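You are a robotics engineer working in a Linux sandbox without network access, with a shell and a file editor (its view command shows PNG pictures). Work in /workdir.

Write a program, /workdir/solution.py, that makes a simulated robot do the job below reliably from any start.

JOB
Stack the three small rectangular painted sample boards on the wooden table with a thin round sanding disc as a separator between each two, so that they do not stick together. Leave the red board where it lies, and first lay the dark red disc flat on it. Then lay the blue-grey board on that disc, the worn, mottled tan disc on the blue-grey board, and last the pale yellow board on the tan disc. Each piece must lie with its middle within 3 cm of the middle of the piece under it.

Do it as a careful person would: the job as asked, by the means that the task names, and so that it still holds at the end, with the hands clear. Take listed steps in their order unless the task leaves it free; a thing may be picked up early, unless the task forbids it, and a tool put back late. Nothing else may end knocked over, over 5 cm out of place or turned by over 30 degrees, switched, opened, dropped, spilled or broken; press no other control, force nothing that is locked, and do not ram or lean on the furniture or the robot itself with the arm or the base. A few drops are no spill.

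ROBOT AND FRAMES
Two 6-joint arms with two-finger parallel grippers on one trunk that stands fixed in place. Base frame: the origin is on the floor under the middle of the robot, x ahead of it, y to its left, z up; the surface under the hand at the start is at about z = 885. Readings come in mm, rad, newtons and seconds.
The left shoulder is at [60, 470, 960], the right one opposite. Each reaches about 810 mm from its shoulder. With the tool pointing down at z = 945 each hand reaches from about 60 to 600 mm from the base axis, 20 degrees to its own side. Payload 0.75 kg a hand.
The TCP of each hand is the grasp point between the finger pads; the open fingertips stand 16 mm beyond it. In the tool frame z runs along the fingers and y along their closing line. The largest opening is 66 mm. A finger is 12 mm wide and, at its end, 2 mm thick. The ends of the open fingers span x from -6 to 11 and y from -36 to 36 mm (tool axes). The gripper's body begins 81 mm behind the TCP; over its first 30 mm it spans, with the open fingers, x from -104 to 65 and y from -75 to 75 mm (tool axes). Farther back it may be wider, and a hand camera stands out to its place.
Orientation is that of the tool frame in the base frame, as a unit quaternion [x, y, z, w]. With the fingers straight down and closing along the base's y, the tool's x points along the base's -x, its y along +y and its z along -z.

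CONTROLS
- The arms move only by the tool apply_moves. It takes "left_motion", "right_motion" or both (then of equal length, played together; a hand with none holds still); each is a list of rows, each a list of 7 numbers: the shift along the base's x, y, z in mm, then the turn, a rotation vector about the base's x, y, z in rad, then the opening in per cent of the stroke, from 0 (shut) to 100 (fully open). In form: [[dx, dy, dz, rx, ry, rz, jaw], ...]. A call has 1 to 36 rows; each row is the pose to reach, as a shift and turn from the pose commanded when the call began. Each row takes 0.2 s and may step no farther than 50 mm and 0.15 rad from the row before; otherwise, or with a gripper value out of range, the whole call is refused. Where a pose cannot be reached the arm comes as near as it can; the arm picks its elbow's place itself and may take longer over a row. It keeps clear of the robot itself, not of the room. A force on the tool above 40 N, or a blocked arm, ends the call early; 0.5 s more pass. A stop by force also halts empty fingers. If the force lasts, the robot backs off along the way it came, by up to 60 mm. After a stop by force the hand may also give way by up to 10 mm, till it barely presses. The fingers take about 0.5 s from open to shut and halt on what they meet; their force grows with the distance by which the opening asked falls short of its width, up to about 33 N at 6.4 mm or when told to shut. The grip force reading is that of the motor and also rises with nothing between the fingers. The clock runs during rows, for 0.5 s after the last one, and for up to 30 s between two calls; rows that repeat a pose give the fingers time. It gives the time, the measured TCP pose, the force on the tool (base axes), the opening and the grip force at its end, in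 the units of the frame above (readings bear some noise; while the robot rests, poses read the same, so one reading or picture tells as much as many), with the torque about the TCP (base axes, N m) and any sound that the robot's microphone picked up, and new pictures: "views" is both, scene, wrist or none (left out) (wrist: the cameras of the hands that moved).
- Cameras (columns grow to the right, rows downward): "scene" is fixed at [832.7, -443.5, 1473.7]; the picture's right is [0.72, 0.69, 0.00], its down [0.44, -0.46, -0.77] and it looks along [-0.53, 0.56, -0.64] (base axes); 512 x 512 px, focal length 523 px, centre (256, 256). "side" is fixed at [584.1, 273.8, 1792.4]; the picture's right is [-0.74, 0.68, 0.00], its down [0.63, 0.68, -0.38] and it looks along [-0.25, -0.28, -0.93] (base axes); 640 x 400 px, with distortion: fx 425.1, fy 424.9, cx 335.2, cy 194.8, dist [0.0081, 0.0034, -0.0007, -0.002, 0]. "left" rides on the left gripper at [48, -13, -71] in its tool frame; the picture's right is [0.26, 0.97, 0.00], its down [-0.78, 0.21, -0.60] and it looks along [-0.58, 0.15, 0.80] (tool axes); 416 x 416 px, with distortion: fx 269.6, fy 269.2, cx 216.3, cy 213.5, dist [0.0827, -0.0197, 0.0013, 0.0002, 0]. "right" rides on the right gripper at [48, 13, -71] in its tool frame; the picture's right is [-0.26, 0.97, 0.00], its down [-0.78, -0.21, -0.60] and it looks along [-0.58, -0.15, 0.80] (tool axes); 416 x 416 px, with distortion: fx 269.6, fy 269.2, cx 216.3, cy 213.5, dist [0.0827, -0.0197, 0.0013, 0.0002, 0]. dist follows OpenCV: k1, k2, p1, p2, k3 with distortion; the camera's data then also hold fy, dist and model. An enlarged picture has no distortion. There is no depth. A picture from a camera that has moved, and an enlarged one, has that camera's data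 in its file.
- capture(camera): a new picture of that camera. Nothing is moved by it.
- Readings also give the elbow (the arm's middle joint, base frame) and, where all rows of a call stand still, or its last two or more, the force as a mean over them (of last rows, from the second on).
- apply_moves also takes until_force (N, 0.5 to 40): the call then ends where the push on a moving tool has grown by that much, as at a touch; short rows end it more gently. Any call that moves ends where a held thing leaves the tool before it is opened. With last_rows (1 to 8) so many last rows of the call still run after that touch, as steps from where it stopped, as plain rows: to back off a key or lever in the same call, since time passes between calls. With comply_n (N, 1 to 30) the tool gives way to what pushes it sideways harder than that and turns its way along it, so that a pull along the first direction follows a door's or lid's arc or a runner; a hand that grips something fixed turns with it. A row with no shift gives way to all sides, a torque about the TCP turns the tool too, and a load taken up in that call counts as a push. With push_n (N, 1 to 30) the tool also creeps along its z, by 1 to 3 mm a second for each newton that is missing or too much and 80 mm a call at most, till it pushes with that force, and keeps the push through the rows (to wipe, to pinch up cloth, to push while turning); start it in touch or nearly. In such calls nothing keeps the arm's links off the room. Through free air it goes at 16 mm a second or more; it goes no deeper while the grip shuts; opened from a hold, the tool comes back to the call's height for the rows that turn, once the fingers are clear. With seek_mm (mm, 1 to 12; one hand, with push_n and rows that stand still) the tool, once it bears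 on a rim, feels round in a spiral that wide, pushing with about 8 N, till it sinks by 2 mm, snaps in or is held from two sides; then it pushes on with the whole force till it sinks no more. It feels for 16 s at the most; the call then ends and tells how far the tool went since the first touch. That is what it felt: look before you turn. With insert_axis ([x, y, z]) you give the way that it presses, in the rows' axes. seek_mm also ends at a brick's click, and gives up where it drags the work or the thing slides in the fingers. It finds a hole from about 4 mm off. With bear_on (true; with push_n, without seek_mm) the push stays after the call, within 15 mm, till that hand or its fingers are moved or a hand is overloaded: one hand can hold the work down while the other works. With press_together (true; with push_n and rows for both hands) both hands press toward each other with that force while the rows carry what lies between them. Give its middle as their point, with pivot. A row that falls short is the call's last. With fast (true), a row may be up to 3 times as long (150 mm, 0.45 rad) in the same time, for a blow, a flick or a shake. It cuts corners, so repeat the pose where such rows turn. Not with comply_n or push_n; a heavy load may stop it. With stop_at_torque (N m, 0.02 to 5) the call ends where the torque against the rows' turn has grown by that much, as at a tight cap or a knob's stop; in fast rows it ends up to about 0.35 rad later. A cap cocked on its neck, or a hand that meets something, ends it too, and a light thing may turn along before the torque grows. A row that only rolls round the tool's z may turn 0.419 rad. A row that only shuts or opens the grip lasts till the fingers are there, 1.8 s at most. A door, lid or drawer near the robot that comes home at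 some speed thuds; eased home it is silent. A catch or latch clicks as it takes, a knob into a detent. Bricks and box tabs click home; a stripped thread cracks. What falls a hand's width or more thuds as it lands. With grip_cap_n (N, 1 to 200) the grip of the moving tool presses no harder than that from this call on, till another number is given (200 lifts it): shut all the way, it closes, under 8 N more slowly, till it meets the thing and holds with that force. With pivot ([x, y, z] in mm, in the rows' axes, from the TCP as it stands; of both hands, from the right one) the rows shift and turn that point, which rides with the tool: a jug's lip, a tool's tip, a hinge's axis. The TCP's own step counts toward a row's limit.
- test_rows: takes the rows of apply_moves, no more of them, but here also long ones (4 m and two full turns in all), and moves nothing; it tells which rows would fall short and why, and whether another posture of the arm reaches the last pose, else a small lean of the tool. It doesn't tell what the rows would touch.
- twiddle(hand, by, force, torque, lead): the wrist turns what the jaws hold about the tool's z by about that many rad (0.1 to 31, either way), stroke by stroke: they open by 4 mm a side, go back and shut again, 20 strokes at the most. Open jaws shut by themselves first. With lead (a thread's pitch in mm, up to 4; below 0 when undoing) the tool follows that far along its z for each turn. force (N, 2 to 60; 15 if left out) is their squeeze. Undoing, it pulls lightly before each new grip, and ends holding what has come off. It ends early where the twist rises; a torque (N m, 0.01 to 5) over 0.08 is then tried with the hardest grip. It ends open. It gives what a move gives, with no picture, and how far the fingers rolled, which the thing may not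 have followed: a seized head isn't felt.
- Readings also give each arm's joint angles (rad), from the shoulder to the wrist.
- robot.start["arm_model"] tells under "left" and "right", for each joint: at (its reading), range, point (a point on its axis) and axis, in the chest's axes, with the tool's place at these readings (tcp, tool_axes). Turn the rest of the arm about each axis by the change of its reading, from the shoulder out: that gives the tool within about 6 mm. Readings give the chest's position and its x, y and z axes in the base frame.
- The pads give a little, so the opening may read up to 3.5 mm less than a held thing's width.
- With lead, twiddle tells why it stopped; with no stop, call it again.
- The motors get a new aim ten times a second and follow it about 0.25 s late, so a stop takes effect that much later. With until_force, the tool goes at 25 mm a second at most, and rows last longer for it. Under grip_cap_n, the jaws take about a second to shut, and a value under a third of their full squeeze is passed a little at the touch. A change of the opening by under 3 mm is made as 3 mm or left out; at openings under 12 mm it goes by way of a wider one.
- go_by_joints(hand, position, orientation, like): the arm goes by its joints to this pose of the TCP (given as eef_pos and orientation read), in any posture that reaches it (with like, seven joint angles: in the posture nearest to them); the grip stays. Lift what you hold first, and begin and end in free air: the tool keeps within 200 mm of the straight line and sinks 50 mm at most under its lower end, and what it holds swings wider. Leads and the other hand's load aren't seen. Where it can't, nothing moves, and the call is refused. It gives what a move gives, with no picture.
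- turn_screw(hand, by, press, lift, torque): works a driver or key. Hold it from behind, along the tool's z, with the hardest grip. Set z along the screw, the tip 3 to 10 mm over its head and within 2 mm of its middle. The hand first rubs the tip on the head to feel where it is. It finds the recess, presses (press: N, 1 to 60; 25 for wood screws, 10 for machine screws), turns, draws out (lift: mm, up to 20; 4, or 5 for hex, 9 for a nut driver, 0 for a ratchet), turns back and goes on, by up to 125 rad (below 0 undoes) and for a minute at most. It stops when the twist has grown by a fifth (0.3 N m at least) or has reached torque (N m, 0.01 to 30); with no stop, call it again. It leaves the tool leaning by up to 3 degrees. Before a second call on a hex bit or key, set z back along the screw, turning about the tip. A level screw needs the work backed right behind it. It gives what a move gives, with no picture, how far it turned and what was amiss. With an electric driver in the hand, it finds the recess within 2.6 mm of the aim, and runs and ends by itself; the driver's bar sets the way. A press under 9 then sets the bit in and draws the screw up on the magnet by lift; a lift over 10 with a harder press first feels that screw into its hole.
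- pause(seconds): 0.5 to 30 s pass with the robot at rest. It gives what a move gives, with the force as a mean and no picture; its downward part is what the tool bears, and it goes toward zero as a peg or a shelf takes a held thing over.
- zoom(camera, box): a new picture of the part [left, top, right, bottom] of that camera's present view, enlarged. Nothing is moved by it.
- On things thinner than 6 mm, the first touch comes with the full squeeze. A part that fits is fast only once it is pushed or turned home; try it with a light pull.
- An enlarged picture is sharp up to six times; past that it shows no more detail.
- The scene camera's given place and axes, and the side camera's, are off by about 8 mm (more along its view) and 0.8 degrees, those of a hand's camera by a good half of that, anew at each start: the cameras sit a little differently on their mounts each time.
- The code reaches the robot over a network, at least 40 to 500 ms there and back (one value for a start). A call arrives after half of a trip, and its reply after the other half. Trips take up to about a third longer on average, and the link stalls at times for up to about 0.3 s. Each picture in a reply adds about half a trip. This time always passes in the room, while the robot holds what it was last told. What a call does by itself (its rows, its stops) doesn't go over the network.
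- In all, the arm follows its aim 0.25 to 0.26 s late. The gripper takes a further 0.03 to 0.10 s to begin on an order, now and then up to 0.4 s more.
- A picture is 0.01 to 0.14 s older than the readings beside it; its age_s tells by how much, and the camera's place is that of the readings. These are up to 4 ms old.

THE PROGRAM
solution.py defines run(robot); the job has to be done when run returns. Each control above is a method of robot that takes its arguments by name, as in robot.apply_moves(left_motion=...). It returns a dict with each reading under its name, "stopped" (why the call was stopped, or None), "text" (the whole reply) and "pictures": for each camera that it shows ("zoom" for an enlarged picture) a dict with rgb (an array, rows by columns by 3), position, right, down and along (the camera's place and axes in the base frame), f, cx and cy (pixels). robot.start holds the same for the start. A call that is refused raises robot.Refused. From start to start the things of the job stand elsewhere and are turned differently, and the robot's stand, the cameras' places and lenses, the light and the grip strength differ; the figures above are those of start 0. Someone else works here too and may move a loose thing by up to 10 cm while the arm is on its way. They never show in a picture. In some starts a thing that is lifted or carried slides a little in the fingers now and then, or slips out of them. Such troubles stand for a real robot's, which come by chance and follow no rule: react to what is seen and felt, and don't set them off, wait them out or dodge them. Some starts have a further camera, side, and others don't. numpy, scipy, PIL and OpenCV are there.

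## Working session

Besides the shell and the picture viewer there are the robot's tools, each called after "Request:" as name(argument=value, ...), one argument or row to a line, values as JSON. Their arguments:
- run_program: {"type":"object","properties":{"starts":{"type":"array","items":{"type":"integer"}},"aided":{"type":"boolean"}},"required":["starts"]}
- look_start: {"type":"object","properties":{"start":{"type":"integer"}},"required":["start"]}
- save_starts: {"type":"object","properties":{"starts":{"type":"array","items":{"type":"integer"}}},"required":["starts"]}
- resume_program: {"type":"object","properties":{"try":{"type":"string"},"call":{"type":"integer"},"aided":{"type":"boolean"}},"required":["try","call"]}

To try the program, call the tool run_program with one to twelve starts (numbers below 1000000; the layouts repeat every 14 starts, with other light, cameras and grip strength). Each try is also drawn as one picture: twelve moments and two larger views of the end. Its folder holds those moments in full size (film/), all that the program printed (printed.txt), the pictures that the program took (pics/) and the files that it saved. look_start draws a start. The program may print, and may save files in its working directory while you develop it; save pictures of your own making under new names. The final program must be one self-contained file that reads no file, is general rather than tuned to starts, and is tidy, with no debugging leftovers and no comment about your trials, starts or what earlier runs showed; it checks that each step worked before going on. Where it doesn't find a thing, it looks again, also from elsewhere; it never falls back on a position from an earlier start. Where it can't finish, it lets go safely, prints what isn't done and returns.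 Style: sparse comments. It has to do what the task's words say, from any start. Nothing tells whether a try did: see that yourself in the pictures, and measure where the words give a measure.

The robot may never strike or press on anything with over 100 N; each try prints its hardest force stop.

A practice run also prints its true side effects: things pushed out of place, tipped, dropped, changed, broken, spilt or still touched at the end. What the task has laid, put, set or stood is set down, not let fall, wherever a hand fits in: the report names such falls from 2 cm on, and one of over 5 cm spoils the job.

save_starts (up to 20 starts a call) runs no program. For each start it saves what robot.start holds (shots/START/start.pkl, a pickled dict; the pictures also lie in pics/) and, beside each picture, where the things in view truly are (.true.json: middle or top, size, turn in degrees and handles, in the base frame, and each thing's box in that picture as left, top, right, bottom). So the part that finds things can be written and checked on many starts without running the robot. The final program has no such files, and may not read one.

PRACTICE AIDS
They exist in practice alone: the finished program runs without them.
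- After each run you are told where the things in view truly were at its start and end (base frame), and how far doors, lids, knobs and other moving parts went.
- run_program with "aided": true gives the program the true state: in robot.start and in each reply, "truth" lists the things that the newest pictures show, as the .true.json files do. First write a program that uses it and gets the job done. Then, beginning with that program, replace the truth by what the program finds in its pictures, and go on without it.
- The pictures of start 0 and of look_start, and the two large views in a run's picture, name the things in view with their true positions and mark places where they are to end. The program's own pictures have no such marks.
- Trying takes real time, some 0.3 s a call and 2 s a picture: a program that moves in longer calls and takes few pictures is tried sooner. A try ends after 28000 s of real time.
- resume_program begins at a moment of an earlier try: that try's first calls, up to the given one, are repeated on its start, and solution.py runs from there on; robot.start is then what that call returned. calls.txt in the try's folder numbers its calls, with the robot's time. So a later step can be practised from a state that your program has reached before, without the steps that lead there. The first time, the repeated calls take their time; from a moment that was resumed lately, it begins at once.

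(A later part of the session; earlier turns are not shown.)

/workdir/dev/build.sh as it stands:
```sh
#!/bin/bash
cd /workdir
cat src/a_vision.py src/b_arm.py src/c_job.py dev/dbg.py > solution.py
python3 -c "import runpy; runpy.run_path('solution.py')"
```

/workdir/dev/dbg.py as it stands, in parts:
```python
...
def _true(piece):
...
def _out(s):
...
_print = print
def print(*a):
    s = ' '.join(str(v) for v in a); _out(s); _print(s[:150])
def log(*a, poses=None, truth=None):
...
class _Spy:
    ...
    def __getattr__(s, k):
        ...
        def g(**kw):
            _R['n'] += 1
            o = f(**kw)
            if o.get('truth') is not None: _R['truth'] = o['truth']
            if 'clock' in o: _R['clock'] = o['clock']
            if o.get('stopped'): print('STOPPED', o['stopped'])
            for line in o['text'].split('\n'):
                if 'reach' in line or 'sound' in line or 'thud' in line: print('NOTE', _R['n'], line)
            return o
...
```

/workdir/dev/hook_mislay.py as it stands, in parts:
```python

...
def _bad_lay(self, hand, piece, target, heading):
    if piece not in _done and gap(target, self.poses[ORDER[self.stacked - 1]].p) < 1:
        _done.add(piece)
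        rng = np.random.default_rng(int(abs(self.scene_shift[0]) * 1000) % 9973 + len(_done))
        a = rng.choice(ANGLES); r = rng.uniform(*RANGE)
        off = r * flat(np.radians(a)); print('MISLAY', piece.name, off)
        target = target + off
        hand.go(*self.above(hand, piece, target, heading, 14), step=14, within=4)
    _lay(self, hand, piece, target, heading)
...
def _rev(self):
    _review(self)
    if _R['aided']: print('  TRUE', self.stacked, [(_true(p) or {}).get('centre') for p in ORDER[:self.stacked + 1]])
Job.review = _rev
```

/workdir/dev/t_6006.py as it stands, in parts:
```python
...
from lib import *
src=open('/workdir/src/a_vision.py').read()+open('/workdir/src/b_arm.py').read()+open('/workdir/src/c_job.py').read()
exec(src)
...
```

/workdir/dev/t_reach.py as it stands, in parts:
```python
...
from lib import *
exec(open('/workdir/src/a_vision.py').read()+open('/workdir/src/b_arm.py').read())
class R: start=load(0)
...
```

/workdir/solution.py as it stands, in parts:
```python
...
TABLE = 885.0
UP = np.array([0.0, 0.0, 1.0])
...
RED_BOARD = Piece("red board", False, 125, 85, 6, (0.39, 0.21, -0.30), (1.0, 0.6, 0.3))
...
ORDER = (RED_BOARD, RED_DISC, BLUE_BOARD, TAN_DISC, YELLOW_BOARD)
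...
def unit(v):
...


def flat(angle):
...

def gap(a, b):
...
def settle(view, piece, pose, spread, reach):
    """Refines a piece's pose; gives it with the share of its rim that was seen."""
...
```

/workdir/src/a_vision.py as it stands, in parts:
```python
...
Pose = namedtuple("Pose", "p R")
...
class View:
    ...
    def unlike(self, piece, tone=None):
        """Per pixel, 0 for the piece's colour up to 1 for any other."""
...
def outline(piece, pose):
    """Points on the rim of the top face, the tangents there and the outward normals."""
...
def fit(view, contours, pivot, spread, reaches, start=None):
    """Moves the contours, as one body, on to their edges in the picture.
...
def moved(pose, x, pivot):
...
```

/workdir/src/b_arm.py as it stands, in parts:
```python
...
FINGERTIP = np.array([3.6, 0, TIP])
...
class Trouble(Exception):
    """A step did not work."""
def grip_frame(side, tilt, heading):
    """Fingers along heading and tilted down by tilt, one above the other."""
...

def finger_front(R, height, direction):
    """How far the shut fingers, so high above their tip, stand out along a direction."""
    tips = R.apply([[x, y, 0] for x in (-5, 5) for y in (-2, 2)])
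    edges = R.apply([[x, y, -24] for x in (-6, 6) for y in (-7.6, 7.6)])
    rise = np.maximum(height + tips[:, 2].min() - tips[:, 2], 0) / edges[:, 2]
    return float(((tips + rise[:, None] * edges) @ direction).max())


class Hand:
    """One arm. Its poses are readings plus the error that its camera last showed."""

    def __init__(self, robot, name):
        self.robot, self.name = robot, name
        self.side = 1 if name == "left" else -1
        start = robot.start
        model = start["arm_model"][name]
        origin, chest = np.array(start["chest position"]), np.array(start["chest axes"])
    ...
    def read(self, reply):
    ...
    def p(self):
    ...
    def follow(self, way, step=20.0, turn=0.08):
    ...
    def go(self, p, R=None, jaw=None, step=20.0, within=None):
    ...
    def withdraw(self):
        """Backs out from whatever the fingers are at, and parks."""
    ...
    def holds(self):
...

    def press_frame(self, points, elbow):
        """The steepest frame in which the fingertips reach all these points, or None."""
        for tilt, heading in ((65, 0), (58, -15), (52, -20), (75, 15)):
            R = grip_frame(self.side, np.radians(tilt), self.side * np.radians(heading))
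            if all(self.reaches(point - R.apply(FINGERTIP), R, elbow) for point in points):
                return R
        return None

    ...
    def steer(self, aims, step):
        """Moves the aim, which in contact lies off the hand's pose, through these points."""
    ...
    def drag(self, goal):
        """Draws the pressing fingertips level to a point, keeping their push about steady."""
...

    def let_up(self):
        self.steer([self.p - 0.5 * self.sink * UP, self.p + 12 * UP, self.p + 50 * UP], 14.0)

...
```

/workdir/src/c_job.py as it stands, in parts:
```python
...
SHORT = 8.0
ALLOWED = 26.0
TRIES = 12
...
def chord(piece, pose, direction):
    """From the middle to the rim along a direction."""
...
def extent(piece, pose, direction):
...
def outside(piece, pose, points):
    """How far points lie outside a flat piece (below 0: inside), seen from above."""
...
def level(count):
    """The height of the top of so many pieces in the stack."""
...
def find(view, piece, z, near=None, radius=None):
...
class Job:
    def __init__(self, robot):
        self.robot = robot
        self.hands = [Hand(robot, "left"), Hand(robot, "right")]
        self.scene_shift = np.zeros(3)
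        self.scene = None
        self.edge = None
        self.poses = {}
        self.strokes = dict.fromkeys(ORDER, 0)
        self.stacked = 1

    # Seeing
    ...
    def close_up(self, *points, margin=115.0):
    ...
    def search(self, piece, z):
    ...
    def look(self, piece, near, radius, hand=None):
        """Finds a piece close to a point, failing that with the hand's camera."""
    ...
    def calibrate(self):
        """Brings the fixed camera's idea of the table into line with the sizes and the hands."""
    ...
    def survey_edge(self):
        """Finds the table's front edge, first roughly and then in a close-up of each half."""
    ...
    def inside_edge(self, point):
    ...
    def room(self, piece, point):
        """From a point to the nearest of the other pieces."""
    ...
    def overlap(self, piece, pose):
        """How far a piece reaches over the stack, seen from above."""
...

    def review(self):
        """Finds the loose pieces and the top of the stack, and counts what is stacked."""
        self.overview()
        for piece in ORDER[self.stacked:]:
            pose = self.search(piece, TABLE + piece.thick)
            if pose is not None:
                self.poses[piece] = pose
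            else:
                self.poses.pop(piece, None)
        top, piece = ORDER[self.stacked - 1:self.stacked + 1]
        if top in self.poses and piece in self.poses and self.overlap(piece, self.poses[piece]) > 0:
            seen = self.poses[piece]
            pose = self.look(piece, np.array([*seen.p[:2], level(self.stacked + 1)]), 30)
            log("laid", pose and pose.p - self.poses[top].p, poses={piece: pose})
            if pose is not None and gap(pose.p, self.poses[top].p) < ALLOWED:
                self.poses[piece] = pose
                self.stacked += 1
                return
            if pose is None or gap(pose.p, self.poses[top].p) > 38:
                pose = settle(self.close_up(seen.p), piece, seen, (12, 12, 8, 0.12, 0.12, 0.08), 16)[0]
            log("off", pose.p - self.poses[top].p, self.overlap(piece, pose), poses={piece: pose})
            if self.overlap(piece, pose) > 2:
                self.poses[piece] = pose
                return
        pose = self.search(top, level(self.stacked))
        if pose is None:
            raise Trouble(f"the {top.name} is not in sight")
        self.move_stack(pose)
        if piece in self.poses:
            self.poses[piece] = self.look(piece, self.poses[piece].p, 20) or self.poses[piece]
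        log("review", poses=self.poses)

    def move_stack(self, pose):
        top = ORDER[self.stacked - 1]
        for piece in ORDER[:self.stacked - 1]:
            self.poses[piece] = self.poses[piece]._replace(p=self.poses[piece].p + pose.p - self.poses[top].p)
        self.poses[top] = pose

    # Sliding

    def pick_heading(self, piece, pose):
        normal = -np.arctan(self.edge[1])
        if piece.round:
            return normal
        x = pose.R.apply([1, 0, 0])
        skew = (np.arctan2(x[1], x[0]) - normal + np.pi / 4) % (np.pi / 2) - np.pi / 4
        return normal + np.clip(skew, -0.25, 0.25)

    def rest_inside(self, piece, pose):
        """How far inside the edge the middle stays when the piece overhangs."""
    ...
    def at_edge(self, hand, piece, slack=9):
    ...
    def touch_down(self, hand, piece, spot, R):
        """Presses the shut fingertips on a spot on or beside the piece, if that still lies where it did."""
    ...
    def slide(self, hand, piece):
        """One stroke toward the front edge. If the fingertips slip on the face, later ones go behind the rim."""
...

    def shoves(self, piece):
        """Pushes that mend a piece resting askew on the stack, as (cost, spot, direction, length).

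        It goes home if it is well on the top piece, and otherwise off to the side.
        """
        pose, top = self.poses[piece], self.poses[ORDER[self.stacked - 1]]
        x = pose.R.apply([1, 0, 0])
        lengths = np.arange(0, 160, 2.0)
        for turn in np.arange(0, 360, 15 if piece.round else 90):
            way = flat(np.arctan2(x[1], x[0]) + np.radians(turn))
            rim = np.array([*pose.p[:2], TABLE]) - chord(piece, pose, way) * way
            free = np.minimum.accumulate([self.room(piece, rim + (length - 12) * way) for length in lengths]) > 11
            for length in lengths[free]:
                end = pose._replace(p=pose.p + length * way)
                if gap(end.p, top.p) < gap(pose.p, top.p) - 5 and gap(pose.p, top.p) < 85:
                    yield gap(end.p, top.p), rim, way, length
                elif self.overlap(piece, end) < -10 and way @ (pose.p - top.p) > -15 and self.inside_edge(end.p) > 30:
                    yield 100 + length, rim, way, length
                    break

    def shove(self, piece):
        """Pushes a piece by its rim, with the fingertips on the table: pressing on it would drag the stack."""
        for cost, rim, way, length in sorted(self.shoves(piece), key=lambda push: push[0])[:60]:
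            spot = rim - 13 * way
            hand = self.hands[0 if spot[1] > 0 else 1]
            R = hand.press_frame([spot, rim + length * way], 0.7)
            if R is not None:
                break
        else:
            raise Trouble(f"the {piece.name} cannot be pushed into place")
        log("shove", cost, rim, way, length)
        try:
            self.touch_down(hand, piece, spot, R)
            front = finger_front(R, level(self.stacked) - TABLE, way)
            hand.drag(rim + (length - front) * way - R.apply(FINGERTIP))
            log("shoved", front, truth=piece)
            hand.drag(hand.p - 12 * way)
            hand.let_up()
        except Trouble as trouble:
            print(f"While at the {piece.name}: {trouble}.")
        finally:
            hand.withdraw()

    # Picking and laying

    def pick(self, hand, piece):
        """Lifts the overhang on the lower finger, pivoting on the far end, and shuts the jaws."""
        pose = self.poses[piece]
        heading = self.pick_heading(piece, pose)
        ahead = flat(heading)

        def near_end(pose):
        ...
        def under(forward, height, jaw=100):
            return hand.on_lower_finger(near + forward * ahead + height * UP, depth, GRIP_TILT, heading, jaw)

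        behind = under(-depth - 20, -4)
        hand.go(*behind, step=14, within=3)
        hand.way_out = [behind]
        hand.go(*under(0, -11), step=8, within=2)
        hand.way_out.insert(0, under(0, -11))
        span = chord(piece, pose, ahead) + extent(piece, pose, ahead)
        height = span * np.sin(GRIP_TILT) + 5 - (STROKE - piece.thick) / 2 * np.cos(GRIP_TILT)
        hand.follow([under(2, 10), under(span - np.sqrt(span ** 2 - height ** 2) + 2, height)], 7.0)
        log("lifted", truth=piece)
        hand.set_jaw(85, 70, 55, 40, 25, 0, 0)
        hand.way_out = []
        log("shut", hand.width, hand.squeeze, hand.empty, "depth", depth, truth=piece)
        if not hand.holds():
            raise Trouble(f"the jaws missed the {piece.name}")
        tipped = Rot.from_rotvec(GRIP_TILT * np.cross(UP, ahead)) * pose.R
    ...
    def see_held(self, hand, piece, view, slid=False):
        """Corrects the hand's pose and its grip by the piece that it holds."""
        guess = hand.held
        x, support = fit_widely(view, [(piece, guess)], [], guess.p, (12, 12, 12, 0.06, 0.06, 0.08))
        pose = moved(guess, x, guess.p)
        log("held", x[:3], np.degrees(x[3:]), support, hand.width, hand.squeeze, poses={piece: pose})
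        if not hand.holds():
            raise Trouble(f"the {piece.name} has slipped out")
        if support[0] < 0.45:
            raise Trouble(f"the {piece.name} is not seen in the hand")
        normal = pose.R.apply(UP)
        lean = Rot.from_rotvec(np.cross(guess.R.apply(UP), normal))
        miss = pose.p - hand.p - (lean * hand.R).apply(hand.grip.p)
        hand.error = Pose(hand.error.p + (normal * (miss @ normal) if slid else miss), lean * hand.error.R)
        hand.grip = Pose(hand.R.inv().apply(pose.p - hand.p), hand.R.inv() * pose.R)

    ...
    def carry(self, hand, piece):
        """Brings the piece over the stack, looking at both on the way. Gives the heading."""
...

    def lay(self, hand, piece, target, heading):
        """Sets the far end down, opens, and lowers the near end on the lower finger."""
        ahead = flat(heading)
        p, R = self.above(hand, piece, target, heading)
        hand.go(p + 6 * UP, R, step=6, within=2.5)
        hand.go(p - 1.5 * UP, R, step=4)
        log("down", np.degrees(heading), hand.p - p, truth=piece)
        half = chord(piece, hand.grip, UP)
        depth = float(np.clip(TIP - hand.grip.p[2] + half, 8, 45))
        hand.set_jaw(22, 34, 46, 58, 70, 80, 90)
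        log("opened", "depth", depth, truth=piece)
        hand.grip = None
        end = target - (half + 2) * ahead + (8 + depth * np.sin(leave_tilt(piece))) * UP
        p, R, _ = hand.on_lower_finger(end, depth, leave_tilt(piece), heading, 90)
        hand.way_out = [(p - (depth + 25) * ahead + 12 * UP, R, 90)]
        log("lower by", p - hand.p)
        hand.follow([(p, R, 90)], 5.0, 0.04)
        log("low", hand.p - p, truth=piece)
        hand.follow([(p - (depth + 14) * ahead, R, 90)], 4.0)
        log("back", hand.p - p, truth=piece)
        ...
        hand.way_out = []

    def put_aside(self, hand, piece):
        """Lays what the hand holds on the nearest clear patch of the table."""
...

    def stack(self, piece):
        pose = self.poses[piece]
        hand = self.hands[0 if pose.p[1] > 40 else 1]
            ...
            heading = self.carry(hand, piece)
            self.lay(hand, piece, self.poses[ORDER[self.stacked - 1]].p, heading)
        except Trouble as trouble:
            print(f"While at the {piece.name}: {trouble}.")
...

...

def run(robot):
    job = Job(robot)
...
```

```bash
cd /workdir; python3 - <<'EOF'
b=open('/workdir/src/b_arm.py').read()
i=b.index("def finger_front"); j=b.index("class Hand")
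b=b[:i]+b[j:]
b=b.replace('''    def press_frame(self, points, elbow):
        """The steepest frame in which the fingertips reach all these points, or None."""
        for tilt, heading in ((65, 0), (58, -15), (52, -20), (75, 15)):
            R = grip_frame(self.side, np.radians(tilt), self.side * np.radians(heading))
''','''    def press_frame(self, points, elbow, across=None):
        """A frame in which the fingertips reach all these points, or None. It may have to head across a push."""
        options = np.radians([(65, 0), (58, -15), (52, -20), (75, 15)]) * [1, self.side]
        if across is not None:
            options[:, 1] = (np.arctan2(across[1], across[0]) + self.side * np.pi / 3) % np.pi - np.pi / 2
            options[:, 1] -= self.side * np.pi / 3
        for tilt, heading in options:
            R = grip_frame(self.side, tilt, heading)
''')
open('/workdir/src/b_arm.py','w').write(b)
c=open('/workdir/src/c_job.py').read()
i=c.index("    def shoves("); j=c.index("    # Picking and laying")
c=c[:i]+'''    def shoves(self, piece):
        """Pushes that mend a piece resting askew on the stack, as (cost, point on the rim, direction, length).

        It goes home if it is well on the top piece, and otherwise off to the side.
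        """
        pose, top = self.poses[piece], self.poses[ORDER[self.stacked - 1]]
        x = pose.R.apply([1, 0, 0])
        for turn in np.arange(0, 360, 15 if piece.round else 90):
            way = flat(np.arctan2(x[1], x[0]) + np.radians(turn))
            rim = np.array([*pose.p[:2], TABLE]) - chord(piece, pose, way) * way
            pushes = []
            for length in np.arange(-8, 160, 2.0):
                finger, end = rim + (length - 6) * way, pose._replace(p=pose.p + length * way)
                if self.room(piece, finger) < 8 or self.inside_edge(finger) < 8:
                    break
                if gap(end.p, top.p) + 5 < gap(pose.p, top.p) < 85:
                    pushes.append((gap(end.p, top.p), rim, way, length))
                elif self.overlap(piece, end) < -10 and way @ (pose.p - top.p) > -15 and self.inside_edge(end.p) > 25:
                    pushes.append((100 + length, rim, way, length))
            if pushes:
                yield min(pushes, key=lambda push: push[0])

    def plan_shove(self, piece):
        for _, rim, way, length in sorted(self.shoves(piece), key=lambda push: push[0]):
            start, end = rim - 14 * way, rim + (length - 5) * way
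            for elbow in (1.05, 0.7):
                for hand in self.hands:
                    R = hand.press_frame([start, end], elbow, across=way)
                    if R is not None:
                        return hand, R, start, end
        raise Trouble(f"the {piece.name} cannot be pushed into place")

    def shove(self, piece):
        """Pushes a piece by its rim with the fingers' upright side: pressing on it would drag the stack."""
        hand, R, start, end = self.plan_shove(piece)
        log("shove", hand.name, start, end, np.degrees(np.arctan2(*R.apply(UP)[1::-1])))
        try:
            self.touch_down(hand, piece, start, R)
            log("touched", truth=piece)
            hand.drag(end - R.apply(FINGERTIP))
            log("shoved", truth=piece)
            hand.drag(hand.p + 10 * unit(start - end))
            hand.let_up()
        except Trouble as trouble:
            print(f"While at the {piece.name}: {trouble}.")
        finally:
            hand.withdraw()

'''+c[j:]
c=c.replace('''            self.lay(hand, piece, self.poses[ORDER[self.stacked - 1]].p, heading)
''','''            self.lay(hand, piece, self.aim(), heading)
''')
c=c.replace('''    def lay(self, hand''','''    def aim(self):
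        """The middle of the top piece, drawn a little toward that of the lowest so that errors do not add up."""
        top = self.poses[ORDER[self.stacked - 1]].p
        return top + np.clip(0.4 * (self.poses[RED_BOARD].p - top), -6, 6) * [1, 1, 0]

    def lay(self, hand''')
open('/workdir/src/c_job.py','w').write(c)
h=open('/workdir/dev/hook_mislay.py').read()
h=h.replace("self.poses[ORDER[self.stacked - 1]].p) < 1","self.aim()) < 1").replace("print('MISLAY', piece.name, off)","log('MISLAY', piece.name, off)").replace("print('  TRUE', self.stacked, [(_true(p) or {}).get('centre') for p in ORDER[:self.stacked + 1]])","log('  TRUE', self.stacked, *[np.array((_true(p) or {}).get('centre')) for p in ORDER[:self.stacked + 1]])")
h+="TRIES = 5\n"
open('/workdir/dev/hook_mislay.py','w').write(h)
d=open('/workdir/dev/dbg.py').read()
d=d.replace("print('STOPPED', o['stopped'])","_out('STOPPED ' + o['stopped'])").replace("_print(s[:150])","_print(s[:100])")
open('/workdir/dev/dbg.py','w').write(d)
EOF
python3 - <<'EOF'
import numpy as np
for side in (1,-1):
    print([round(np.degrees((np.radians(a)+side*np.pi/3)%np.pi-np.pi/2-side*np.pi/3)) for a in range(0,360,30)])
EOF
dev/build.sh; cat dev/hook_mislay.py >> solution.py; echo "ANGLES=[0,180]; RANGE=(28,38); _DEEP=True" >> solution.py; python3 -c "import runpy; runpy.run_path('solution.py')"
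```

```text
[-90, -60, -30, 0, -150, -120, -90, -60, -30, 0, -150, -120]
[90, 120, -30, 0, 30, 60, 90, 120, -30, 0, 30, 60]
```

Request:
run_program(
  starts=[210013,490004,280001],
  aided=true,
)

```text
start 210013: the program ran to its end; ended at 427 s after 293 calls; force stops 1, the hardest at 40 N; side effects: none; picture: runs/028_start210013/film.png
truly, at the start (base frame, mm): new sanding disc middle [369.0, 310.0, 886.0], turned 15.0 degrees; brick sample board middle [420.0, 105.0, 888.0], turned -102.0 degrees; slate sample board middle [526.0, 343.0, 888.0], turned 90.0 degrees; used sanding disc middle [390.0, -20.0, 886.0], turned 90.0 degrees; straw sample board middle [530.0, -7.0, 888.0], turned 90.0 degrees
truly, at the end (base frame, mm): new sanding disc middle [410.0, 96.0, 892.0], turned 24.0 degrees; brick sample board middle [413.0, 104.0, 888.0], turned -102.0 degrees; slate sample board middle [422.0, 99.0, 896.0], turned 106.0 degrees; used sanding disc middle [419.0, 95.0, 900.0], turned 114.0 degrees; straw sample board middle [426.0, 87.0, 904.0], turned 115.0 degrees
While at the tan disc: the right hand was stopped: stopped in row 4 (right hand): the force on the t
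All five pieces are stacked.

start 490004: the program ran to its end; ended at 547 s after 346 calls; force stops 2, the hardest at 40 N; side effects: none; picture: runs/028_start490004/film.png
truly, at the start (base frame, mm): new sanding disc middle [390.0, 220.0, 886.0], turned 90.0 degrees; brick sample board middle [413.0, 47.0, 888.0], turned 16.0 degrees; slate sample board middle [535.0, 195.0, 888.0], turned 90.0 degrees; used sanding disc middle [390.0, -120.0, 886.0], turned 90.0 degrees; straw sample board middle [562.0, -178.0, 888.0], turned 90.0 degrees
truly, at the end (base frame, mm): new sanding disc middle [373.0, 43.0, 892.0], turned 96.0 degrees; brick sample board middle [413.0, 47.0, 888.0], turned 16.0 degrees; slate sample board middle [394.0, 40.0, 896.0], turned 101.0 degrees; used sanding disc middle [392.0, 39.0, 900.0], turned 103.0 degrees; straw sample board middle [394.0, 45.0, 904.0], turned -2.0 degrees
While at the dark red disc: the left hand was stopped: stopped in row 5 (left hand): the force on th
While at the pale yellow board: the pale yellow board has moved.
While at the pale yellow board: the left hand was stopped: stopped in row 4 (left hand): the force o
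All five pieces are stacked.

start 280001: the program ran to its end; ended at 354 s after 265 calls; force stops 3, the hardest at 40 N; side effects: none; picture: runs/028_start280001/film.png
truly, at the start (base frame, mm): new sanding disc middle [425.0, 206.0, 886.0], turned -76.0 degrees; brick sample board middle [489.0, 42.0, 888.0], turned 62.0 degrees; slate sample board middle [625.0, 167.0, 888.0], turned 90.0 degrees; used sanding disc middle [440.0, -120.0, 886.0], turned 90.0 degrees; straw sample board middle [599.0, -175.0, 888.0], turned 90.0 degrees
truly, at the end (base frame, mm): new sanding disc middle [473.0, 41.0, 892.0], turned -80.0 degrees; brick sample board middle [490.0, 41.0, 888.0], turned 62.0 degrees; slate sample board middle [444.0, 41.0, 896.0], turned 91.0 degrees; used sanding disc middle [439.0, 36.0, 900.0], turned 91.0 degrees; straw sample board middle [418.0, 30.0, 903.0], turned 84.0 degrees
While at the blue-grey board: the left hand was stopped: stopped in row 4 (left hand): the force on 
While at the blue-grey board: the left hand was stopped: stopped in row 3 (left hand): the force on 
While at the pale yellow board: the left hand was stopped: stopped in row 5 (left hand): the force o
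All five pieces are stacked.
```

```bash
cd /workdir; for d in runs/028_*; do echo == $d; grep -E "MISLAY|  TRUE|shove|touched|STOPPED|While|Stopped" $d/log.txt | sed 's/  */ /g; s/\.0//g; s/\. / /g' | cut -c1-125; done
```

```text
== runs/028_start210013
[13 11s] TRUE 1 [420 105 888.] [369 310 886.]
[44 63s] MISLAY dark red disc [31.1 0 0 ]
[58 82s] TRUE 1 [419 105 888.] [450 106 892.]
[58 82s] shove left [533.7 105.2 885 ] [496.7 105.2 885 ] -901
[70 100s] touched TRUE ([450, 106, 892], 10, 0)
[72 102s] shoved TRUE ([421, 103, 895], 16, 3)
[78 111s] TRUE 2 [413 104 888.] [421 103 892.] [526 343 888.]
[111 159s] MISLAY blue-grey board [36.2 0 0 ]
[126 178s] TRUE 2 [413 104 888.] [419 103 892.] [459 102 896.]
[126 178s] shove left [539.3 100.8 885 ] [496.3 101 885 ] -90.25
[136 195s] touched TRUE ([458, 102, 896], 90, 1)
[138 197s] shoved TRUE ([426, 98, 896], 105, 0)
[144 207s] TRUE 3 [413 104 888.] [410 96 892.] [426 98 896.] [390 -20 886.]
[175 251s] MISLAY tan disc [32.8 0 0 ]
STOPPED stopped in row 4 (right hand): the force on the tool passed its limit at 40 N (the readings are from after the stop);
While at the tan disc: the right hand was stopped: stopped in row 4 (right hand): the force on the tool passed its limit at 4
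[190 275s] TRUE 3 [413 104 888.] [410 96 892.] [422 99 896.] [455 103 900.]
[190 275s] shove left [538.9 101.3 885 ] [501.9 101.3 885 ] -900
[201 292s] touched TRUE ([454, 103, 900], 108, 0)
[203 294s] shoved TRUE ([425, 97, 900], 114, 0)
[209 304s] TRUE 4 [413 104 888.] [410 96 892.] [422 99 896.] [424 97 900.] [530 -7 888.]
[229 332s] TRUE 4 [413 104 888.] [410 96 892.] [422 99 896.] [424 97 900.] [473 -50 888.]
[261 380s] MISLAY pale yellow board [31.1 0 0 ]
[275 399s] TRUE 4 [413 104 888.] [410 96 892.] [422 99 896.] [422 97 900.] [456 101 904.]
[275 399s] shove left [537 115.3 885 ] [500.8 107.9 885 ] -78.50
[285 415s] touched TRUE ([453, 99, 903], 105, 0)
[287 417s] shoved TRUE ([426, 87, 904], 115, 0)
[293 426s] TRUE 5 [413 104 888.] [410 96 892.] [422 99 896.] [419 95 900.] [426 87 904.]
== runs/028_start280001
[13 10s] TRUE 1 [489 42 888.] [425 206 886.]
[42 55s] MISLAY dark red disc [-29.4 0 0 ]
[56 72s] TRUE 2 [490 41 888.] [470 42 892.] [625 167 888.]
[90 119s] MISLAY blue-grey board [-37.2 0 0 ]
[104 135s] TRUE 2 [490 41 888.] [470 42 892.] [436 41 896.]
[104 135s] shove left [357.6 44.2 885 ] [394.6 43.8 885 ] -90.63
[114 151s] touched TRUE ([436, 41, 896], 89, 0)
STOPPED stopped in row 4 (left hand): the force on the tool passed its limit at 40 N (the readings are from after the stop); 
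While at the blue-grey board: the left hand was stopped: stopped in row 4 (left hand): the force on the tool passed its limit
[119 158s] TRUE 2 [490 41 888.] [470 42 892.] [441 42 896.]
[119 158s] shove left [361.6 42.5 885 ] [394.6 43.1 885 ] -898
[130 175s] touched TRUE ([441, 42, 896], 91, 0)
STOPPED stopped in row 3 (left hand): the force on the tool passed its limit at 40 N (the readings are from after the stop); 
While at the blue-grey board: the left hand was stopped: stopped in row 3 (left hand): the force on the tool passed its limit
[135 182s] TRUE 3 [490 41 888.] [473 41 892.] [444 41 896.] [ 440 -120 886.]
[164 221s] MISLAY tan disc [-36.7 0 0 ]
[181 242s] TRUE 3 [490 41 888.] [473 41 892.] [444 41 896.] [415 41 900.]
[181 242s] shove left [334.7 42.3 885 ] [371.7 42.3 885 ] -907
[191 256s] touched TRUE ([415, 41, 900], 93, 0)
[193 258s] shoved TRUE ([435, 37, 900], 92, 0)
[199 267s] TRUE 4 [490 41 888.] [473 41 892.] [444 41 896.] [436 37 900.] [ 599 -175 888.]
[233 312s] MISLAY pale yellow board [-30.3 0 0 ]
[249 330s] TRUE 4 [490 41 888.] [473 41 892.] [444 41 896.] [436 37 900.] [393 36 903.]
[249 330s] shove left [312.7 39.7 885 ] [361.7 39.2 885 ] -90.69
[260 346s] touched TRUE ([393, 36, 903], 89, 0)
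STOPPED stopped in row 5 (left hand): the force on the tool passed its limit at 40 N (the readings are from after the stop); 
While at the pale yellow board: the left hand was stopped: stopped in row 5 (left hand): the force on the tool passed its lim
[265 353s] TRUE 5 [490 41 888.] [473 41 892.] [444 41 896.] [439 36 900.] [418 30 903.]
== runs/028_start490004
[13 10s] TRUE 1 [413 47 888.] [390 220 886.]
[43 66s] MISLAY dark red disc [-29.8 0 0 ]
[60 90s] TRUE 1 [413 47 888.] [375 47 892.]
[60 90s] shove left [296.4 48.2 885 ] [343.4 48.2 885 ] -89.97
[71 109s] touched TRUE ([375, 47, 892], 89, 0)
STOPPED stopped in row 5 (left hand): the force on the tool passed its limit at 40 N (the readings are from after the stop); 
While at the dark red disc: the left hand was stopped: stopped in row 5 (left hand): the force on the tool passed its limit a
[76 117s] TRUE 2 [413 47 888.] [395 48 892.] [535 195 888.]
[110 170s] MISLAY blue-grey board [31.2 0 0 ]
[125 190s] TRUE 2 [413 47 888.] [394 48 892.] [434 46 896.]
[125 190s] shove left [508 48 885.] [465 47.2 885 ] -88.85
[137 211s] touched TRUE ([434, 46, 896], 91, 0)
[139 213s] shoved TRUE ([399, 38, 896], 100, 0)
[145 223s] TRUE 3 [413 47 888.] [378 42 892.] [399 38 896.] [ 390 -120 886.]
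[174 268s] MISLAY tan disc [31.3 0 0 ]
[189 290s] TRUE 3 [413 47 888.] [378 42 892.] [399 38 896.] [447 42 900.]
[189 290s] shove left [522.8 43.2 885 ] [469.8 43.2 885 ] -905
[199 311s] touched TRUE ([447, 42, 900], 96, 0)
[201 314s] shoved TRUE ([402, 35, 900], 101, 0)
[207 325s] TRUE 4 [413 47 888.] [378 42 892.] [399 38 896.] [402 35 900.] [ 562 -178 888.]
[240 378s] MISLAY pale yellow board [28.1 0 0 ]
[255 400s] TRUE 4 [413 47 888.] [377 42 892.] [400 38 896.] [402 37 900.] [468 51 902.]
[255 400s] shove left [523.6 60.8 885 ] [471.4 51.2 885 ] -79.59
While at the pale yellow board: the pale yellow board has moved.
[261 412s] TRUE 4 [413 47 888.] [377 42 892.] [400 38 896.] [402 36 900.] [461 56 903.]
[261 412s] shove right [529.9 30 885 ] [478.6 49.9 885 ] 68.85
[274 434s] touched TRUE ([461, 57, 904], 66, 12)
[276 437s] shoved TRUE ([464, 111, 897], 19, 12)
[283 447s] TRUE 4 [413 47 888.] [373 43 892.] [394 40 896.] [392 39 900.] [463 115 897.]
[283 447s] shove left [484.2 43.9 885 ] [455 134.3 885 ] 17.94
[294 469s] touched TRUE ([463, 115, 897], 17, 12)
[297 474s] shoved TRUE ([460, 195, 888], 5, 0)
STOPPED stopped in row 4 (left hand): the force on the tool passed its limit at 40 N (the readings are from after the stop); 
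While at the pale yellow board: the left hand was stopped: stopped in row 4 (left hand): the force on the tool passed its lim
[302 481s] TRUE 4 [413 47 888.] [373 43 892.] [394 40 896.] [392 39 900.] [460 195 888.]
[346 545s] TRUE 5 [413 47 888.] [373 43 892.] [394 40 896.] [392 39 900.] [394 45 904.]
```

```bash
cd /workdir; python3 - <<'EOF'
b=open('/workdir/src/b_arm.py').read()
b=b.replace('''    def let_up(self):''','''    def skim(self, goal):
        """Raises the pressing fingertips just clear, moves them level to a point and comes away."""
        start = self.p + 2.5 * UP
        self.steer([start], 4.0)
        self.go(start, step=4, within=1.5)
        log("skim from", self.p - start)
        end = np.array([*goal[:2], start[2]])
        self.follow([(end, self.R, 0)], 5.0)
        log("skim to", self.p - end, self.force)
        back = end + 12 * unit(start - end) + 3 * UP
        self.follow([(back, self.R, 0), (back + 50 * UP, self.R, 0)], 10.0)

    def let_up(self):''')
open('/workdir/src/b_arm.py','w').write(b)
c=open('/workdir/src/c_job.py').read()
c=c.replace('''            hand.drag(end - R.apply(FINGERTIP))
            log("shoved", truth=piece)
            hand.drag(hand.p + 10 * unit(start - end))
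            hand.let_up()
''','''            hand.skim(end - R.apply(FINGERTIP))
''')
c=c.replace("pushes.append((gap(end.p, top.p), rim, way, length))","pushes.append((max(8, gap(end.p, top.p)) + 0.05 * length, rim, way, length))")
i=c.index("        top, piece = ORDER[self.stacked - 1:self.stacked + 1]"); j=c.index("    def move_stack")
c=c[:i]+'''        top, piece = ORDER[self.stacked - 1:self.stacked + 1]
        if top in self.poses and piece in self.poses and self.overlap(piece, self.poses[piece]) > 0:
            pose = find(self.scene, top, level(self.stacked))
            log("covered top", poses={top: pose})
            if pose is not None and gap(pose.p, self.poses[piece].p) > 45 and gap(pose.p, self.poses[top].p) > 25:
                self.move_stack(pose)
        else:
            pose = self.search(top, level(self.stacked))
            if pose is None:
                raise Trouble(f"the {top.name} is not in sight")
            self.move_stack(pose)
        if piece in self.poses:
            self.inspect(piece)
        log("review", poses=self.poses)

    def inspect(self, piece):
        """Takes a close look at the next piece, and counts it if it lies well on the stack."""
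        top, seen = ORDER[self.stacked - 1], self.poses[piece]
        if self.overlap(piece, seen) <= 0:
            self.poses[piece] = self.look(piece, seen.p, 20) or seen
            return
        view = self.close_up(seen.p, self.poses[top].p)
        if top.round:
            # A board can take the disc under it along.
            pose, support = settle(view, top, self.poses[top], (10, 10, 0, 0, 0, 0), 30)
            log("under", pose.p - self.poses[top].p, support, poses={top: pose})
            if support > 0.25:
                self.poses[top] = pose
        pose = find(view, piece, level(self.stacked + 1), seen.p, 40)
        log("laid", pose and pose.p - self.poses[top].p, poses={piece: pose})
        if pose is not None and gap(pose.p, self.poses[top].p) < ALLOWED:
            self.stacked += 1
        elif pose is None or gap(pose.p, self.poses[top].p) > 38:
            pose = settle(view, piece, seen, (12, 12, 8, 0.12, 0.12, 0.08), 16)[0]
            log("off", pose.p - self.poses[top].p, self.overlap(piece, pose), poses={piece: pose})
            if self.overlap(piece, pose) <= 2:
                pose = seen
        self.poses[piece] = pose

'''+c[j:]
open('/workdir/src/c_job.py','w').write(c)
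EOF
dev/build.sh; cat dev/hook_mislay.py >> solution.py; echo "ANGLES=[0,180]; RANGE=(28,38); _DEEP=False" >> solution.py; python3 -c "import runpy; runpy.run_path('solution.py')"
```

```text
(no output)
```

Request:
run_program(
  starts=[210013,490004,280001],
  aided=true,
)

```text
start 210013: the program ran to its end; ended at 502 s after 320 calls; force stops 0; side effects: none; picture: runs/029_start210013/film.png
truly, at the start (base frame, mm): new sanding disc middle [369.0, 310.0, 886.0], turned 15.0 degrees; brick sample board middle [420.0, 105.0, 888.0], turned -102.0 degrees; slate sample board middle [526.0, 343.0, 888.0], turned 90.0 degrees; used sanding disc middle [390.0, -20.0, 886.0], turned 90.0 degrees; straw sample board middle [530.0, -7.0, 888.0], turned 90.0 degrees
truly, at the end (base frame, mm): new sanding disc middle [412.0, 102.0, 892.0], turned 8.0 degrees; brick sample board middle [420.0, 105.0, 888.0], turned -102.0 degrees; slate sample board middle [400.0, 98.0, 896.0], turned 89.0 degrees; used sanding disc middle [427.0, 93.0, 900.0], turned 99.0 degrees; straw sample board middle [400.0, 98.0, 903.0], turned 96.0 degrees
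Stopped: the pale yellow board cannot be pushed into place. Not stacked: pale yellow board.

start 490004: the program ran to its end; ended at 256 s after 150 calls; force stops 0; side effects: none; picture: runs/029_start490004/film.png
truly, at the start (base frame, mm): new sanding disc middle [390.0, 220.0, 886.0], turned 90.0 degrees; brick sample board middle [413.0, 47.0, 888.0], turned 16.0 degrees; slate sample board middle [535.0, 195.0, 888.0], turned 90.0 degrees; used sanding disc middle [390.0, -120.0, 886.0], turned 90.0 degrees; straw sample board middle [562.0, -178.0, 888.0], turned 90.0 degrees
truly, at the end (base frame, mm): new sanding disc middle [436.0, 39.0, 892.0], turned 98.0 degrees; brick sample board middle [413.0, 47.0, 888.0], turned 16.0 degrees; slate sample board middle [427.0, -17.0, 896.0], turned 1.0 degrees; used sanding disc middle [390.0, -120.0, 886.0], turned 90.0 degrees; straw sample board middle [562.0, -178.0, 888.0], turned 90.0 degrees
Stopped: the blue-grey board cannot be pushed into place. Not stacked: blue-grey board, tan disc, pa

start 280001: the program ran to its end; ended at 193 s after 130 calls; force stops 0; side effects: none; picture: runs/029_start280001/film.png
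truly, at the start (base frame, mm): new sanding disc middle [425.0, 206.0, 886.0], turned -76.0 degrees; brick sample board middle [489.0, 42.0, 888.0], turned 62.0 degrees; slate sample board middle [625.0, 167.0, 888.0], turned 90.0 degrees; used sanding disc middle [440.0, -120.0, 886.0], turned 90.0 degrees; straw sample board middle [599.0, -175.0, 888.0], turned 90.0 degrees
truly, at the end (base frame, mm): new sanding disc middle [507.0, 41.0, 892.0], turned -75.0 degrees; brick sample board middle [489.0, 42.0, 888.0], turned 62.0 degrees; slate sample board middle [480.0, 40.0, 896.0], turned 90.0 degrees; used sanding disc middle [440.0, -120.0, 886.0], turned 90.0 degrees; straw sample board middle [599.0, -175.0, 888.0], turned 90.0 degrees
Stopped: the blue-grey board cannot be pushed into place. Not stacked: blue-grey board, tan disc, pa
```

```bash
cd /workdir; for d in runs/029_*; do echo == $d; grep -E "MISLAY|  TRUE|skim to|under|covered|STOPPED|While|Stopped" $d/log.txt | grep -v "=None" | sed 's/  */ /g; s/\.0\b//g; s/\. / /g; s/^\[[0-9]* [0-9]*s\]//' | cut -c1-105; done
```

```text
== runs/029_start210013
 TRUE 1 [420 105 888.] [369 310 886.]
 MISLAY dark red disc [-34 0 0.]
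 covered top brick=[425.4 104.6 888 ] err[ 4.4 -0.4 -0 ] y-102 t0
 TRUE 1 [421 105 888.] [372 106 892.]
 skim to [ 0.2 -0.5 -0.7] [-10.5 9.9 -0.3]
 TRUE 2 [421 105 888.] [412 101 892.] [526 343 888.]
 MISLAY blue-grey board [-30.6 0 0 ]
 under [0.1 0 0 ] 0.01 new=[416.2 100.5 892 ] err[ 4.2 -0.5 0 ] y7 t1
 TRUE 2 [421 105 888.] [412 101 892.] [379 101 896.]
 skim to [-2 1 0.2] [-11.6 9.3 -0.7]
 under [-3.4 -1.8 0 ] 0.06 new=[412.6 98.7 892 ] err[ 0.6 -2.3 0 ] y7 t0
 TRUE 3 [421 105 888.] [412 101 892.] [403 98 896.] [390 -20 886.]
 skim to [-1 1.2 -0.5] [-7.7 12 1.8]
 covered top slate=[405.9 97.4 896 ] err[ 2.9 -0.6 0 ] y89 t1
 TRUE 3 [421 105 888.] [412 101 892.] [403 98 896.] [390 -21 886.]
 skim to [ 0.7 -2.8 0.1] [-10.3 15.9 0 ]
 covered top slate=[405.6 97.4 896 ] err[ 2.6 -0.6 0 ] y89 t0
 TRUE 3 [421 105 888.] [412 101 892.] [403 98 896.] [390 -20 886.]
 skim to [-0.6 0.6 -0.8] [-10.2 15.2 -0.8]
 TRUE 3 [421 105 888.] [412 101 892.] [403 98 896.] [386 -26 886.]
 MISLAY tan disc [34.9 0 0 ]
 TRUE 3 [421 105 888.] [412 102 892.] [401 98 896.] [442 101 900.]
 skim to [ 0.5 -1.2 0.7] [ 20.1 -10.3 -2.4]
 TRUE 4 [420 105 888.] [412 102 892.] [400 98 896.] [416 95 900.] [530 -7 888.]
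 TRUE 4 [420 105 888.] [412 102 892.] [400 98 896.] [416 95 900.] [469 -48 888.]
 MISLAY pale yellow board [-29.2 0 0 ]
 covered top used=[421.1 93.8 900 ] err[ 5.1 -1.2 1 ] y101 t1
 under [ 0.3 -0.5 0 ] 0.60 used=[421.4 93.8 900 ] err[ 5.4 -1.2 1 ] y101 t1
 TRUE 4 [420 105 888.] [412 102 892.] [400 98 895.] [416 95 899.] [372 97 903.]
 skim to [-2.6 0.4 -1.6] [-10.6 10.5 -0.7]
 covered top used=[432 92 900.] err[ 5 -1 0.] y99 t1
 under [10.9 -1.8 -0 ] 0.49 used=[432.3 92 900 ] err[ 5.3 -1 0 ] y99 t1
 TRUE 4 [420 105 888.] [412 102 892.] [400 98 896.] [427 93 900.] [400 98 903.]
Stopped: the pale yellow board cannot be pushed into place Not stacked: pale yellow board.
== runs/029_start280001
 TRUE 1 [489 42 888.] [425 206 886.]
 MISLAY dark red disc [28.7 0 0 ]
 covered top brick=[486.1 43.7 888 ] err[-2.9 1.7 0 ] y62 t0
 TRUE 1 [489 42 888.] [523 44 892.]
 skim to [-0.1 -2.6 5.3] [ 28.1 -15.5 -1.1]
 TRUE 2 [489 42 888.] [507 41 892.] [625 167 888.]
 MISLAY blue-grey board [-29.3 0 0 ]
 under [-0.1 -0 0 ] 0.01 new=[504.8 43.1 892 ] err[-2.2 2.1 0 ] y-75 t0
 TRUE 2 [489 42 888.] [507 41 892.] [462 43 896.]
 skim to [ 0.6 -0 2.3] [-14.4 12.2 -2.3]
 under [0 0 0.] 0.01 new=[504.9 43.1 892 ] err[-2.1 2.1 0 ] y-75 t0
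 TRUE 2 [489 42 888.] [507 41 892.] [480 40 896.]
Stopped: the blue-grey board cannot be pushed into place Not stacked: blue-grey board, tan disc, pale yel
== runs/029_start490004
 TRUE 1 [413 47 888.] [390 220 886.]
 MISLAY dark red disc [31.1 0 0 ]
 covered top brick=[411.8 49.7 888 ] err[-1.2 2.7 0 ] y16 t0
 TRUE 1 [413 47 888.] [443 46 892.]
 skim to [0.2 0.2 0.2] [ 21.9 -13.8 -1.7]
 TRUE 2 [413 47 888.] [420 43 892.] [535 195 888.]
 MISLAY blue-grey board [-29.1 0 0 ]
 covered top new=[423.8 45 892 ] err[-0.2 2 0 ] y95 t0
 under [3.6 0.7 0 ] 0.69 new=[421.9 44.4 892 ] err[-2.1 1.4 -0 ] y95 t0
 TRUE 2 [413 47 888.] [424 43 892.] [343 44 894.]
 skim to [-0.9 1.5 -1.5] [-12.8 13.4 -0.7]
 covered top new=[434.3 40.8 892 ] err[0.3 2.8 0 ] y98 t0
 under [10.9 -4.5 0 ] 0.69 new=[432.8 39.9 892 ] err[-1.2 1.9 -0 ] y98 t0
 TRUE 2 [413 47 888.] [434 38 892.] [375 -21 894.]
 skim to [-3.4 -0.9 -2.1] [-13.7 16.4 0.9]
 under [ 1.6 -0.1 -0 ] 0.08 new=[434.4 39.8 892 ] err[-1.6 0.8 -0 ] y98 t0
 TRUE 2 [413 47 888.] [436 39 892.] [427 -17 896.]
Stopped: the blue-grey board cannot be pushed into place Not stacked: blue-grey board, tan disc, pale yel
```

```bash
cd /workdir; python3 - <<'EOF'
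c=open('/workdir/src/c_job.py').read()
c=c.replace("        self.strokes = dict.fromkeys(ORDER, 0)\n","        self.strokes = dict.fromkeys(ORDER, 0)\n        self.lifted = set()\n")
c=c.replace('''    def review(self):''','''    def on_stack(self, piece):
        return piece in self.lifted and piece in self.poses and self.overlap(piece, self.poses[piece]) > 0

    def review(self):''')
c=c.replace("        if top in self.poses and piece in self.poses and self.overlap(piece, self.poses[piece]) > 0:\n","        if self.on_stack(piece):\n")
c=c.replace("        if self.overlap(piece, seen) <= 0:\n","        if not self.on_stack(piece):\n")
c=c.replace('''            pose, support = settle(view, top, self.poses[top], (10, 10, 0, 0, 0, 0), 30)
            log("under", pose.p - self.poses[top].p, support, poses={top: pose})
            if support > 0.25:
                self.poses[top] = pose
''','''            under = self.poses[top]
            rim = outline(top, under)
            bare = outside(piece, seen, rim[0]) > 0
            contour = tuple(v[bare] for v in rim) + (view.unlike(top),)
            x, support = fit(view, [contour], under.p, (8, 8, 0, 0, 0, 0), (30, 20, 10, 5, 3))
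            log("under", x[:3], support, poses={top: moved(under, x, under.p)})
            if support[0] > 0.3:
                self.poses[top] = moved(under, x, under.p)
''')
c=c.replace('''        if pose is not None and gap(pose.p, self.poses[top].p) < ALLOWED:
            self.stacked += 1
        elif pose is None or gap(pose.p, self.poses[top].p) > 38:
            pose = settle(view, piece, seen, (12, 12, 8, 0.12, 0.12, 0.08), 16)[0]
            log("off", pose.p - self.poses[top].p, self.overlap(piece, pose), poses={piece: pose})
            if self.overlap(piece, pose) <= 2:
                pose = seen
        self.poses[piece] = pose
''','''        off = np.inf if pose is None else gap(pose.p, self.poses[top].p)
        if off > 38:
            pose = settle(view, piece, seen, (12, 12, 8, 0.12, 0.12, 0.08), 16)[0]
            log("off", pose.p - self.poses[top].p, self.overlap(piece, pose), poses={piece: pose})
        self.poses[piece] = pose if self.overlap(piece, pose) > 0 else seen
        if off < GOOD or (off < ALLOWED and self.plan_shove(piece) is None):
            self.stacked += 1
''')
c=c.replace("ALLOWED = 26.0","GOOD, ALLOWED = 25.0, 29.0")
c=c.replace('''                if gap(end.p, top.p) + 5 < gap(pose.p, top.p) < 85:
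                    pushes.append((max(8, gap(end.p, top.p)) + 0.05 * length, rim, way, length))
''','''                if gap(end.p, top.p) + 5 < off < 85:
                    pushes.append((max(8, gap(end.p, top.p)) + 0.05 * length + 300 * (off > 60), rim, way, length))
''')
c=c.replace('''        x = pose.R.apply([1, 0, 0])
        for turn in''','''        x, off = pose.R.apply([1, 0, 0]), gap(pose.p, top.p)
        for turn in''')
c=c.replace('''                        return hand, R, start, end
        raise Trouble(f"the {piece.name} cannot be pushed into place")
''','''                        return hand, R, start, end
        return None
''')
i=c.index("    def shove(self"); j=c.index("    # Picking and laying")
c=c[:i]+'''    def shove(self, hand, piece, R, start, end):
        """Pushes a piece by its rim with the fingers' upright side: pressing on it would drag the stack."""
        log("shove", hand.name, start, end, np.degrees(np.arctan2(*R.apply(UP)[1::-1])))
        self.touch_down(hand, piece, start, R)
        hand.skim(end - R.apply(FINGERTIP))

'''+c[j:]
c=c.replace("        span = chord(piece, pose, ahead) + extent(piece, pose, ahead)\n","        self.lifted.add(piece)\n        span = chord(piece, pose, ahead) + extent(piece, pose, ahead)\n")
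c=c.replace('''        hand.error = Pose(hand.error.p + (normal * (miss @ normal) if slid else miss), lean * hand.error.R)
''','''        if slid or np.linalg.norm(np.cross(miss, normal)) > 11:
            miss = normal * (miss @ normal)
        hand.error = Pose(hand.error.p + miss, lean * hand.error.R)
''')
i=c.index("    def stack(self, piece)"); j=c.index("def run(robot)")
c=c[:i]+'''    def stack(self, hand, piece):
        if not self.at_edge(hand, piece):
            self.slide(hand, piece)
        if self.at_edge(hand, piece):
            self.pick(hand, piece)
            heading = self.carry(hand, piece)
            self.lay(hand, piece, self.aim(), heading)

    def get_clear(self, hand, piece):
        """Puts down what the hand still holds and takes it out of the way."""
        for _ in range(3):
            try:
                if hand.grip is not None and hand.holds():
                    self.put_aside(hand, piece)
                hand.withdraw()
                return
            except Trouble as trouble:
                print(f"While getting clear: {trouble}.")
        raise Trouble(f"the {hand.name} hand cannot get clear")

    def attempt(self, piece):
        hand, push = self.hands[0 if self.poses[piece].p[1] > 40 else 1], None
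        if self.on_stack(piece):
            plan = self.plan_shove(piece)
            if plan is None:
                raise Trouble(f"the {piece.name} lies askew on the stack and cannot be pushed into place")
            hand, *push = plan
        try:
            if push:
                self.shove(hand, piece, *push)
            else:
                self.stack(hand, piece)
        except Trouble as trouble:
            print(f"While at the {piece.name}: {trouble}.")
        self.get_clear(hand, piece)

    def work(self):
        self.calibrate()
        self.survey_edge()
        self.review()
        tries = dict.fromkeys(ORDER, 0)
        while self.stacked < len(ORDER):
            piece = ORDER[self.stacked]
            if piece not in self.poses:
                raise Trouble(f"the {piece.name} is not in sight")
            if tries[piece] == TRIES:
                raise Trouble(f"the {piece.name} could not be laid in {TRIES} tries")
            tries[piece] += 1
            self.attempt(piece)
            self.review()


def run(robot):
    job = Job(robot)
    try:
        job.work()
    except Trouble as trouble:
        print(f"Stopped: {trouble}. Not stacked: {', '.join(piece.name for piece in ORDER[job.stacked:])}.")
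        return
    for lower, upper in zip(ORDER, ORDER[1:]):
        off = gap(job.poses[lower].p, job.poses[upper].p)
        print(f"The {upper.name} lies {off:.0f} mm from the middle of the {lower.name}"
              + (": too far." if off > 30 else "."))
'''
open('/workdir/src/c_job.py','w').write(c)
EOF
dev/build.sh; grep -B8 -A12 "does not show" runs/021_start700008/log.txt | cut -c1-150; ls runs/021_start700008/pics | grep right.png
```

```text
[117 163s] press -3.60 [ 2.4  7.1 15.2]
[118 164s] drag [ 354.7 -137.6  898.4] strain [ -3.6  -2.9 -12.5] [10.5 13.5  6.3]
[119 166s] drag [ 305.6 -159.1  897.9] strain [ -3.3  -4.5 -11.8] [ 9.5 13.4  6.7]
[120 166s]    find tan disc 0.86 0.84
[120 166s] dragged [ 295.2 -161.9  887. ] used=[ 305.5 -158.7  886. ]
[121 167s] drag [ 275.3 -157.1  897.5] strain [ -5.7  -2.  -12.1] [9.6 9.8 8.3]
[124 172s]    find tan disc 0.97 0.98
[124 172s] at edge 21.05 used=[ 274.5 -156.6  886. ]
While at the tan disc: the right camera does not show the tan disc.
[127 176s]    find tan disc 0.96 0.92
[127 176s]    find pale yellow board 0.91 1.00
[127 176s]    find blue-grey board 0.93 0.83
[128 176s]    find tan disc 0.96 0.98
[128 176s] review new=[451.8  45.5 892. ] slate=[454.3  45.1 896. ] used=[ 274.6 -156.6  886. ] straw=[545.7 -88.8 888. ] brick=[447.2  45.7 888. ]
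[130 180s]    find tan disc 0.97 0.98
[130 180s] at edge 21.07 used=[ 274.5 -156.7  886. ]
[131 180s] wrist [-1.7 15.4 10.9] [-0.4 -3.3  6.1] (0.77 1.00)
[135 187s] lifted
[136 189s] shut 1.00 23.60 (0.00 17.40) depth 33.00
[138 191s] held [ 1.2 -0.7  1.9] [-0.  -0.5  0. ] (0.93) 1.00 23.30 used=[ 317.7 -155.4  937.1] tilt 28
[140 195s]    find blue-grey board 0.64 0.72
000_right.png
149_right.png
156_right.png
203_right.png
```

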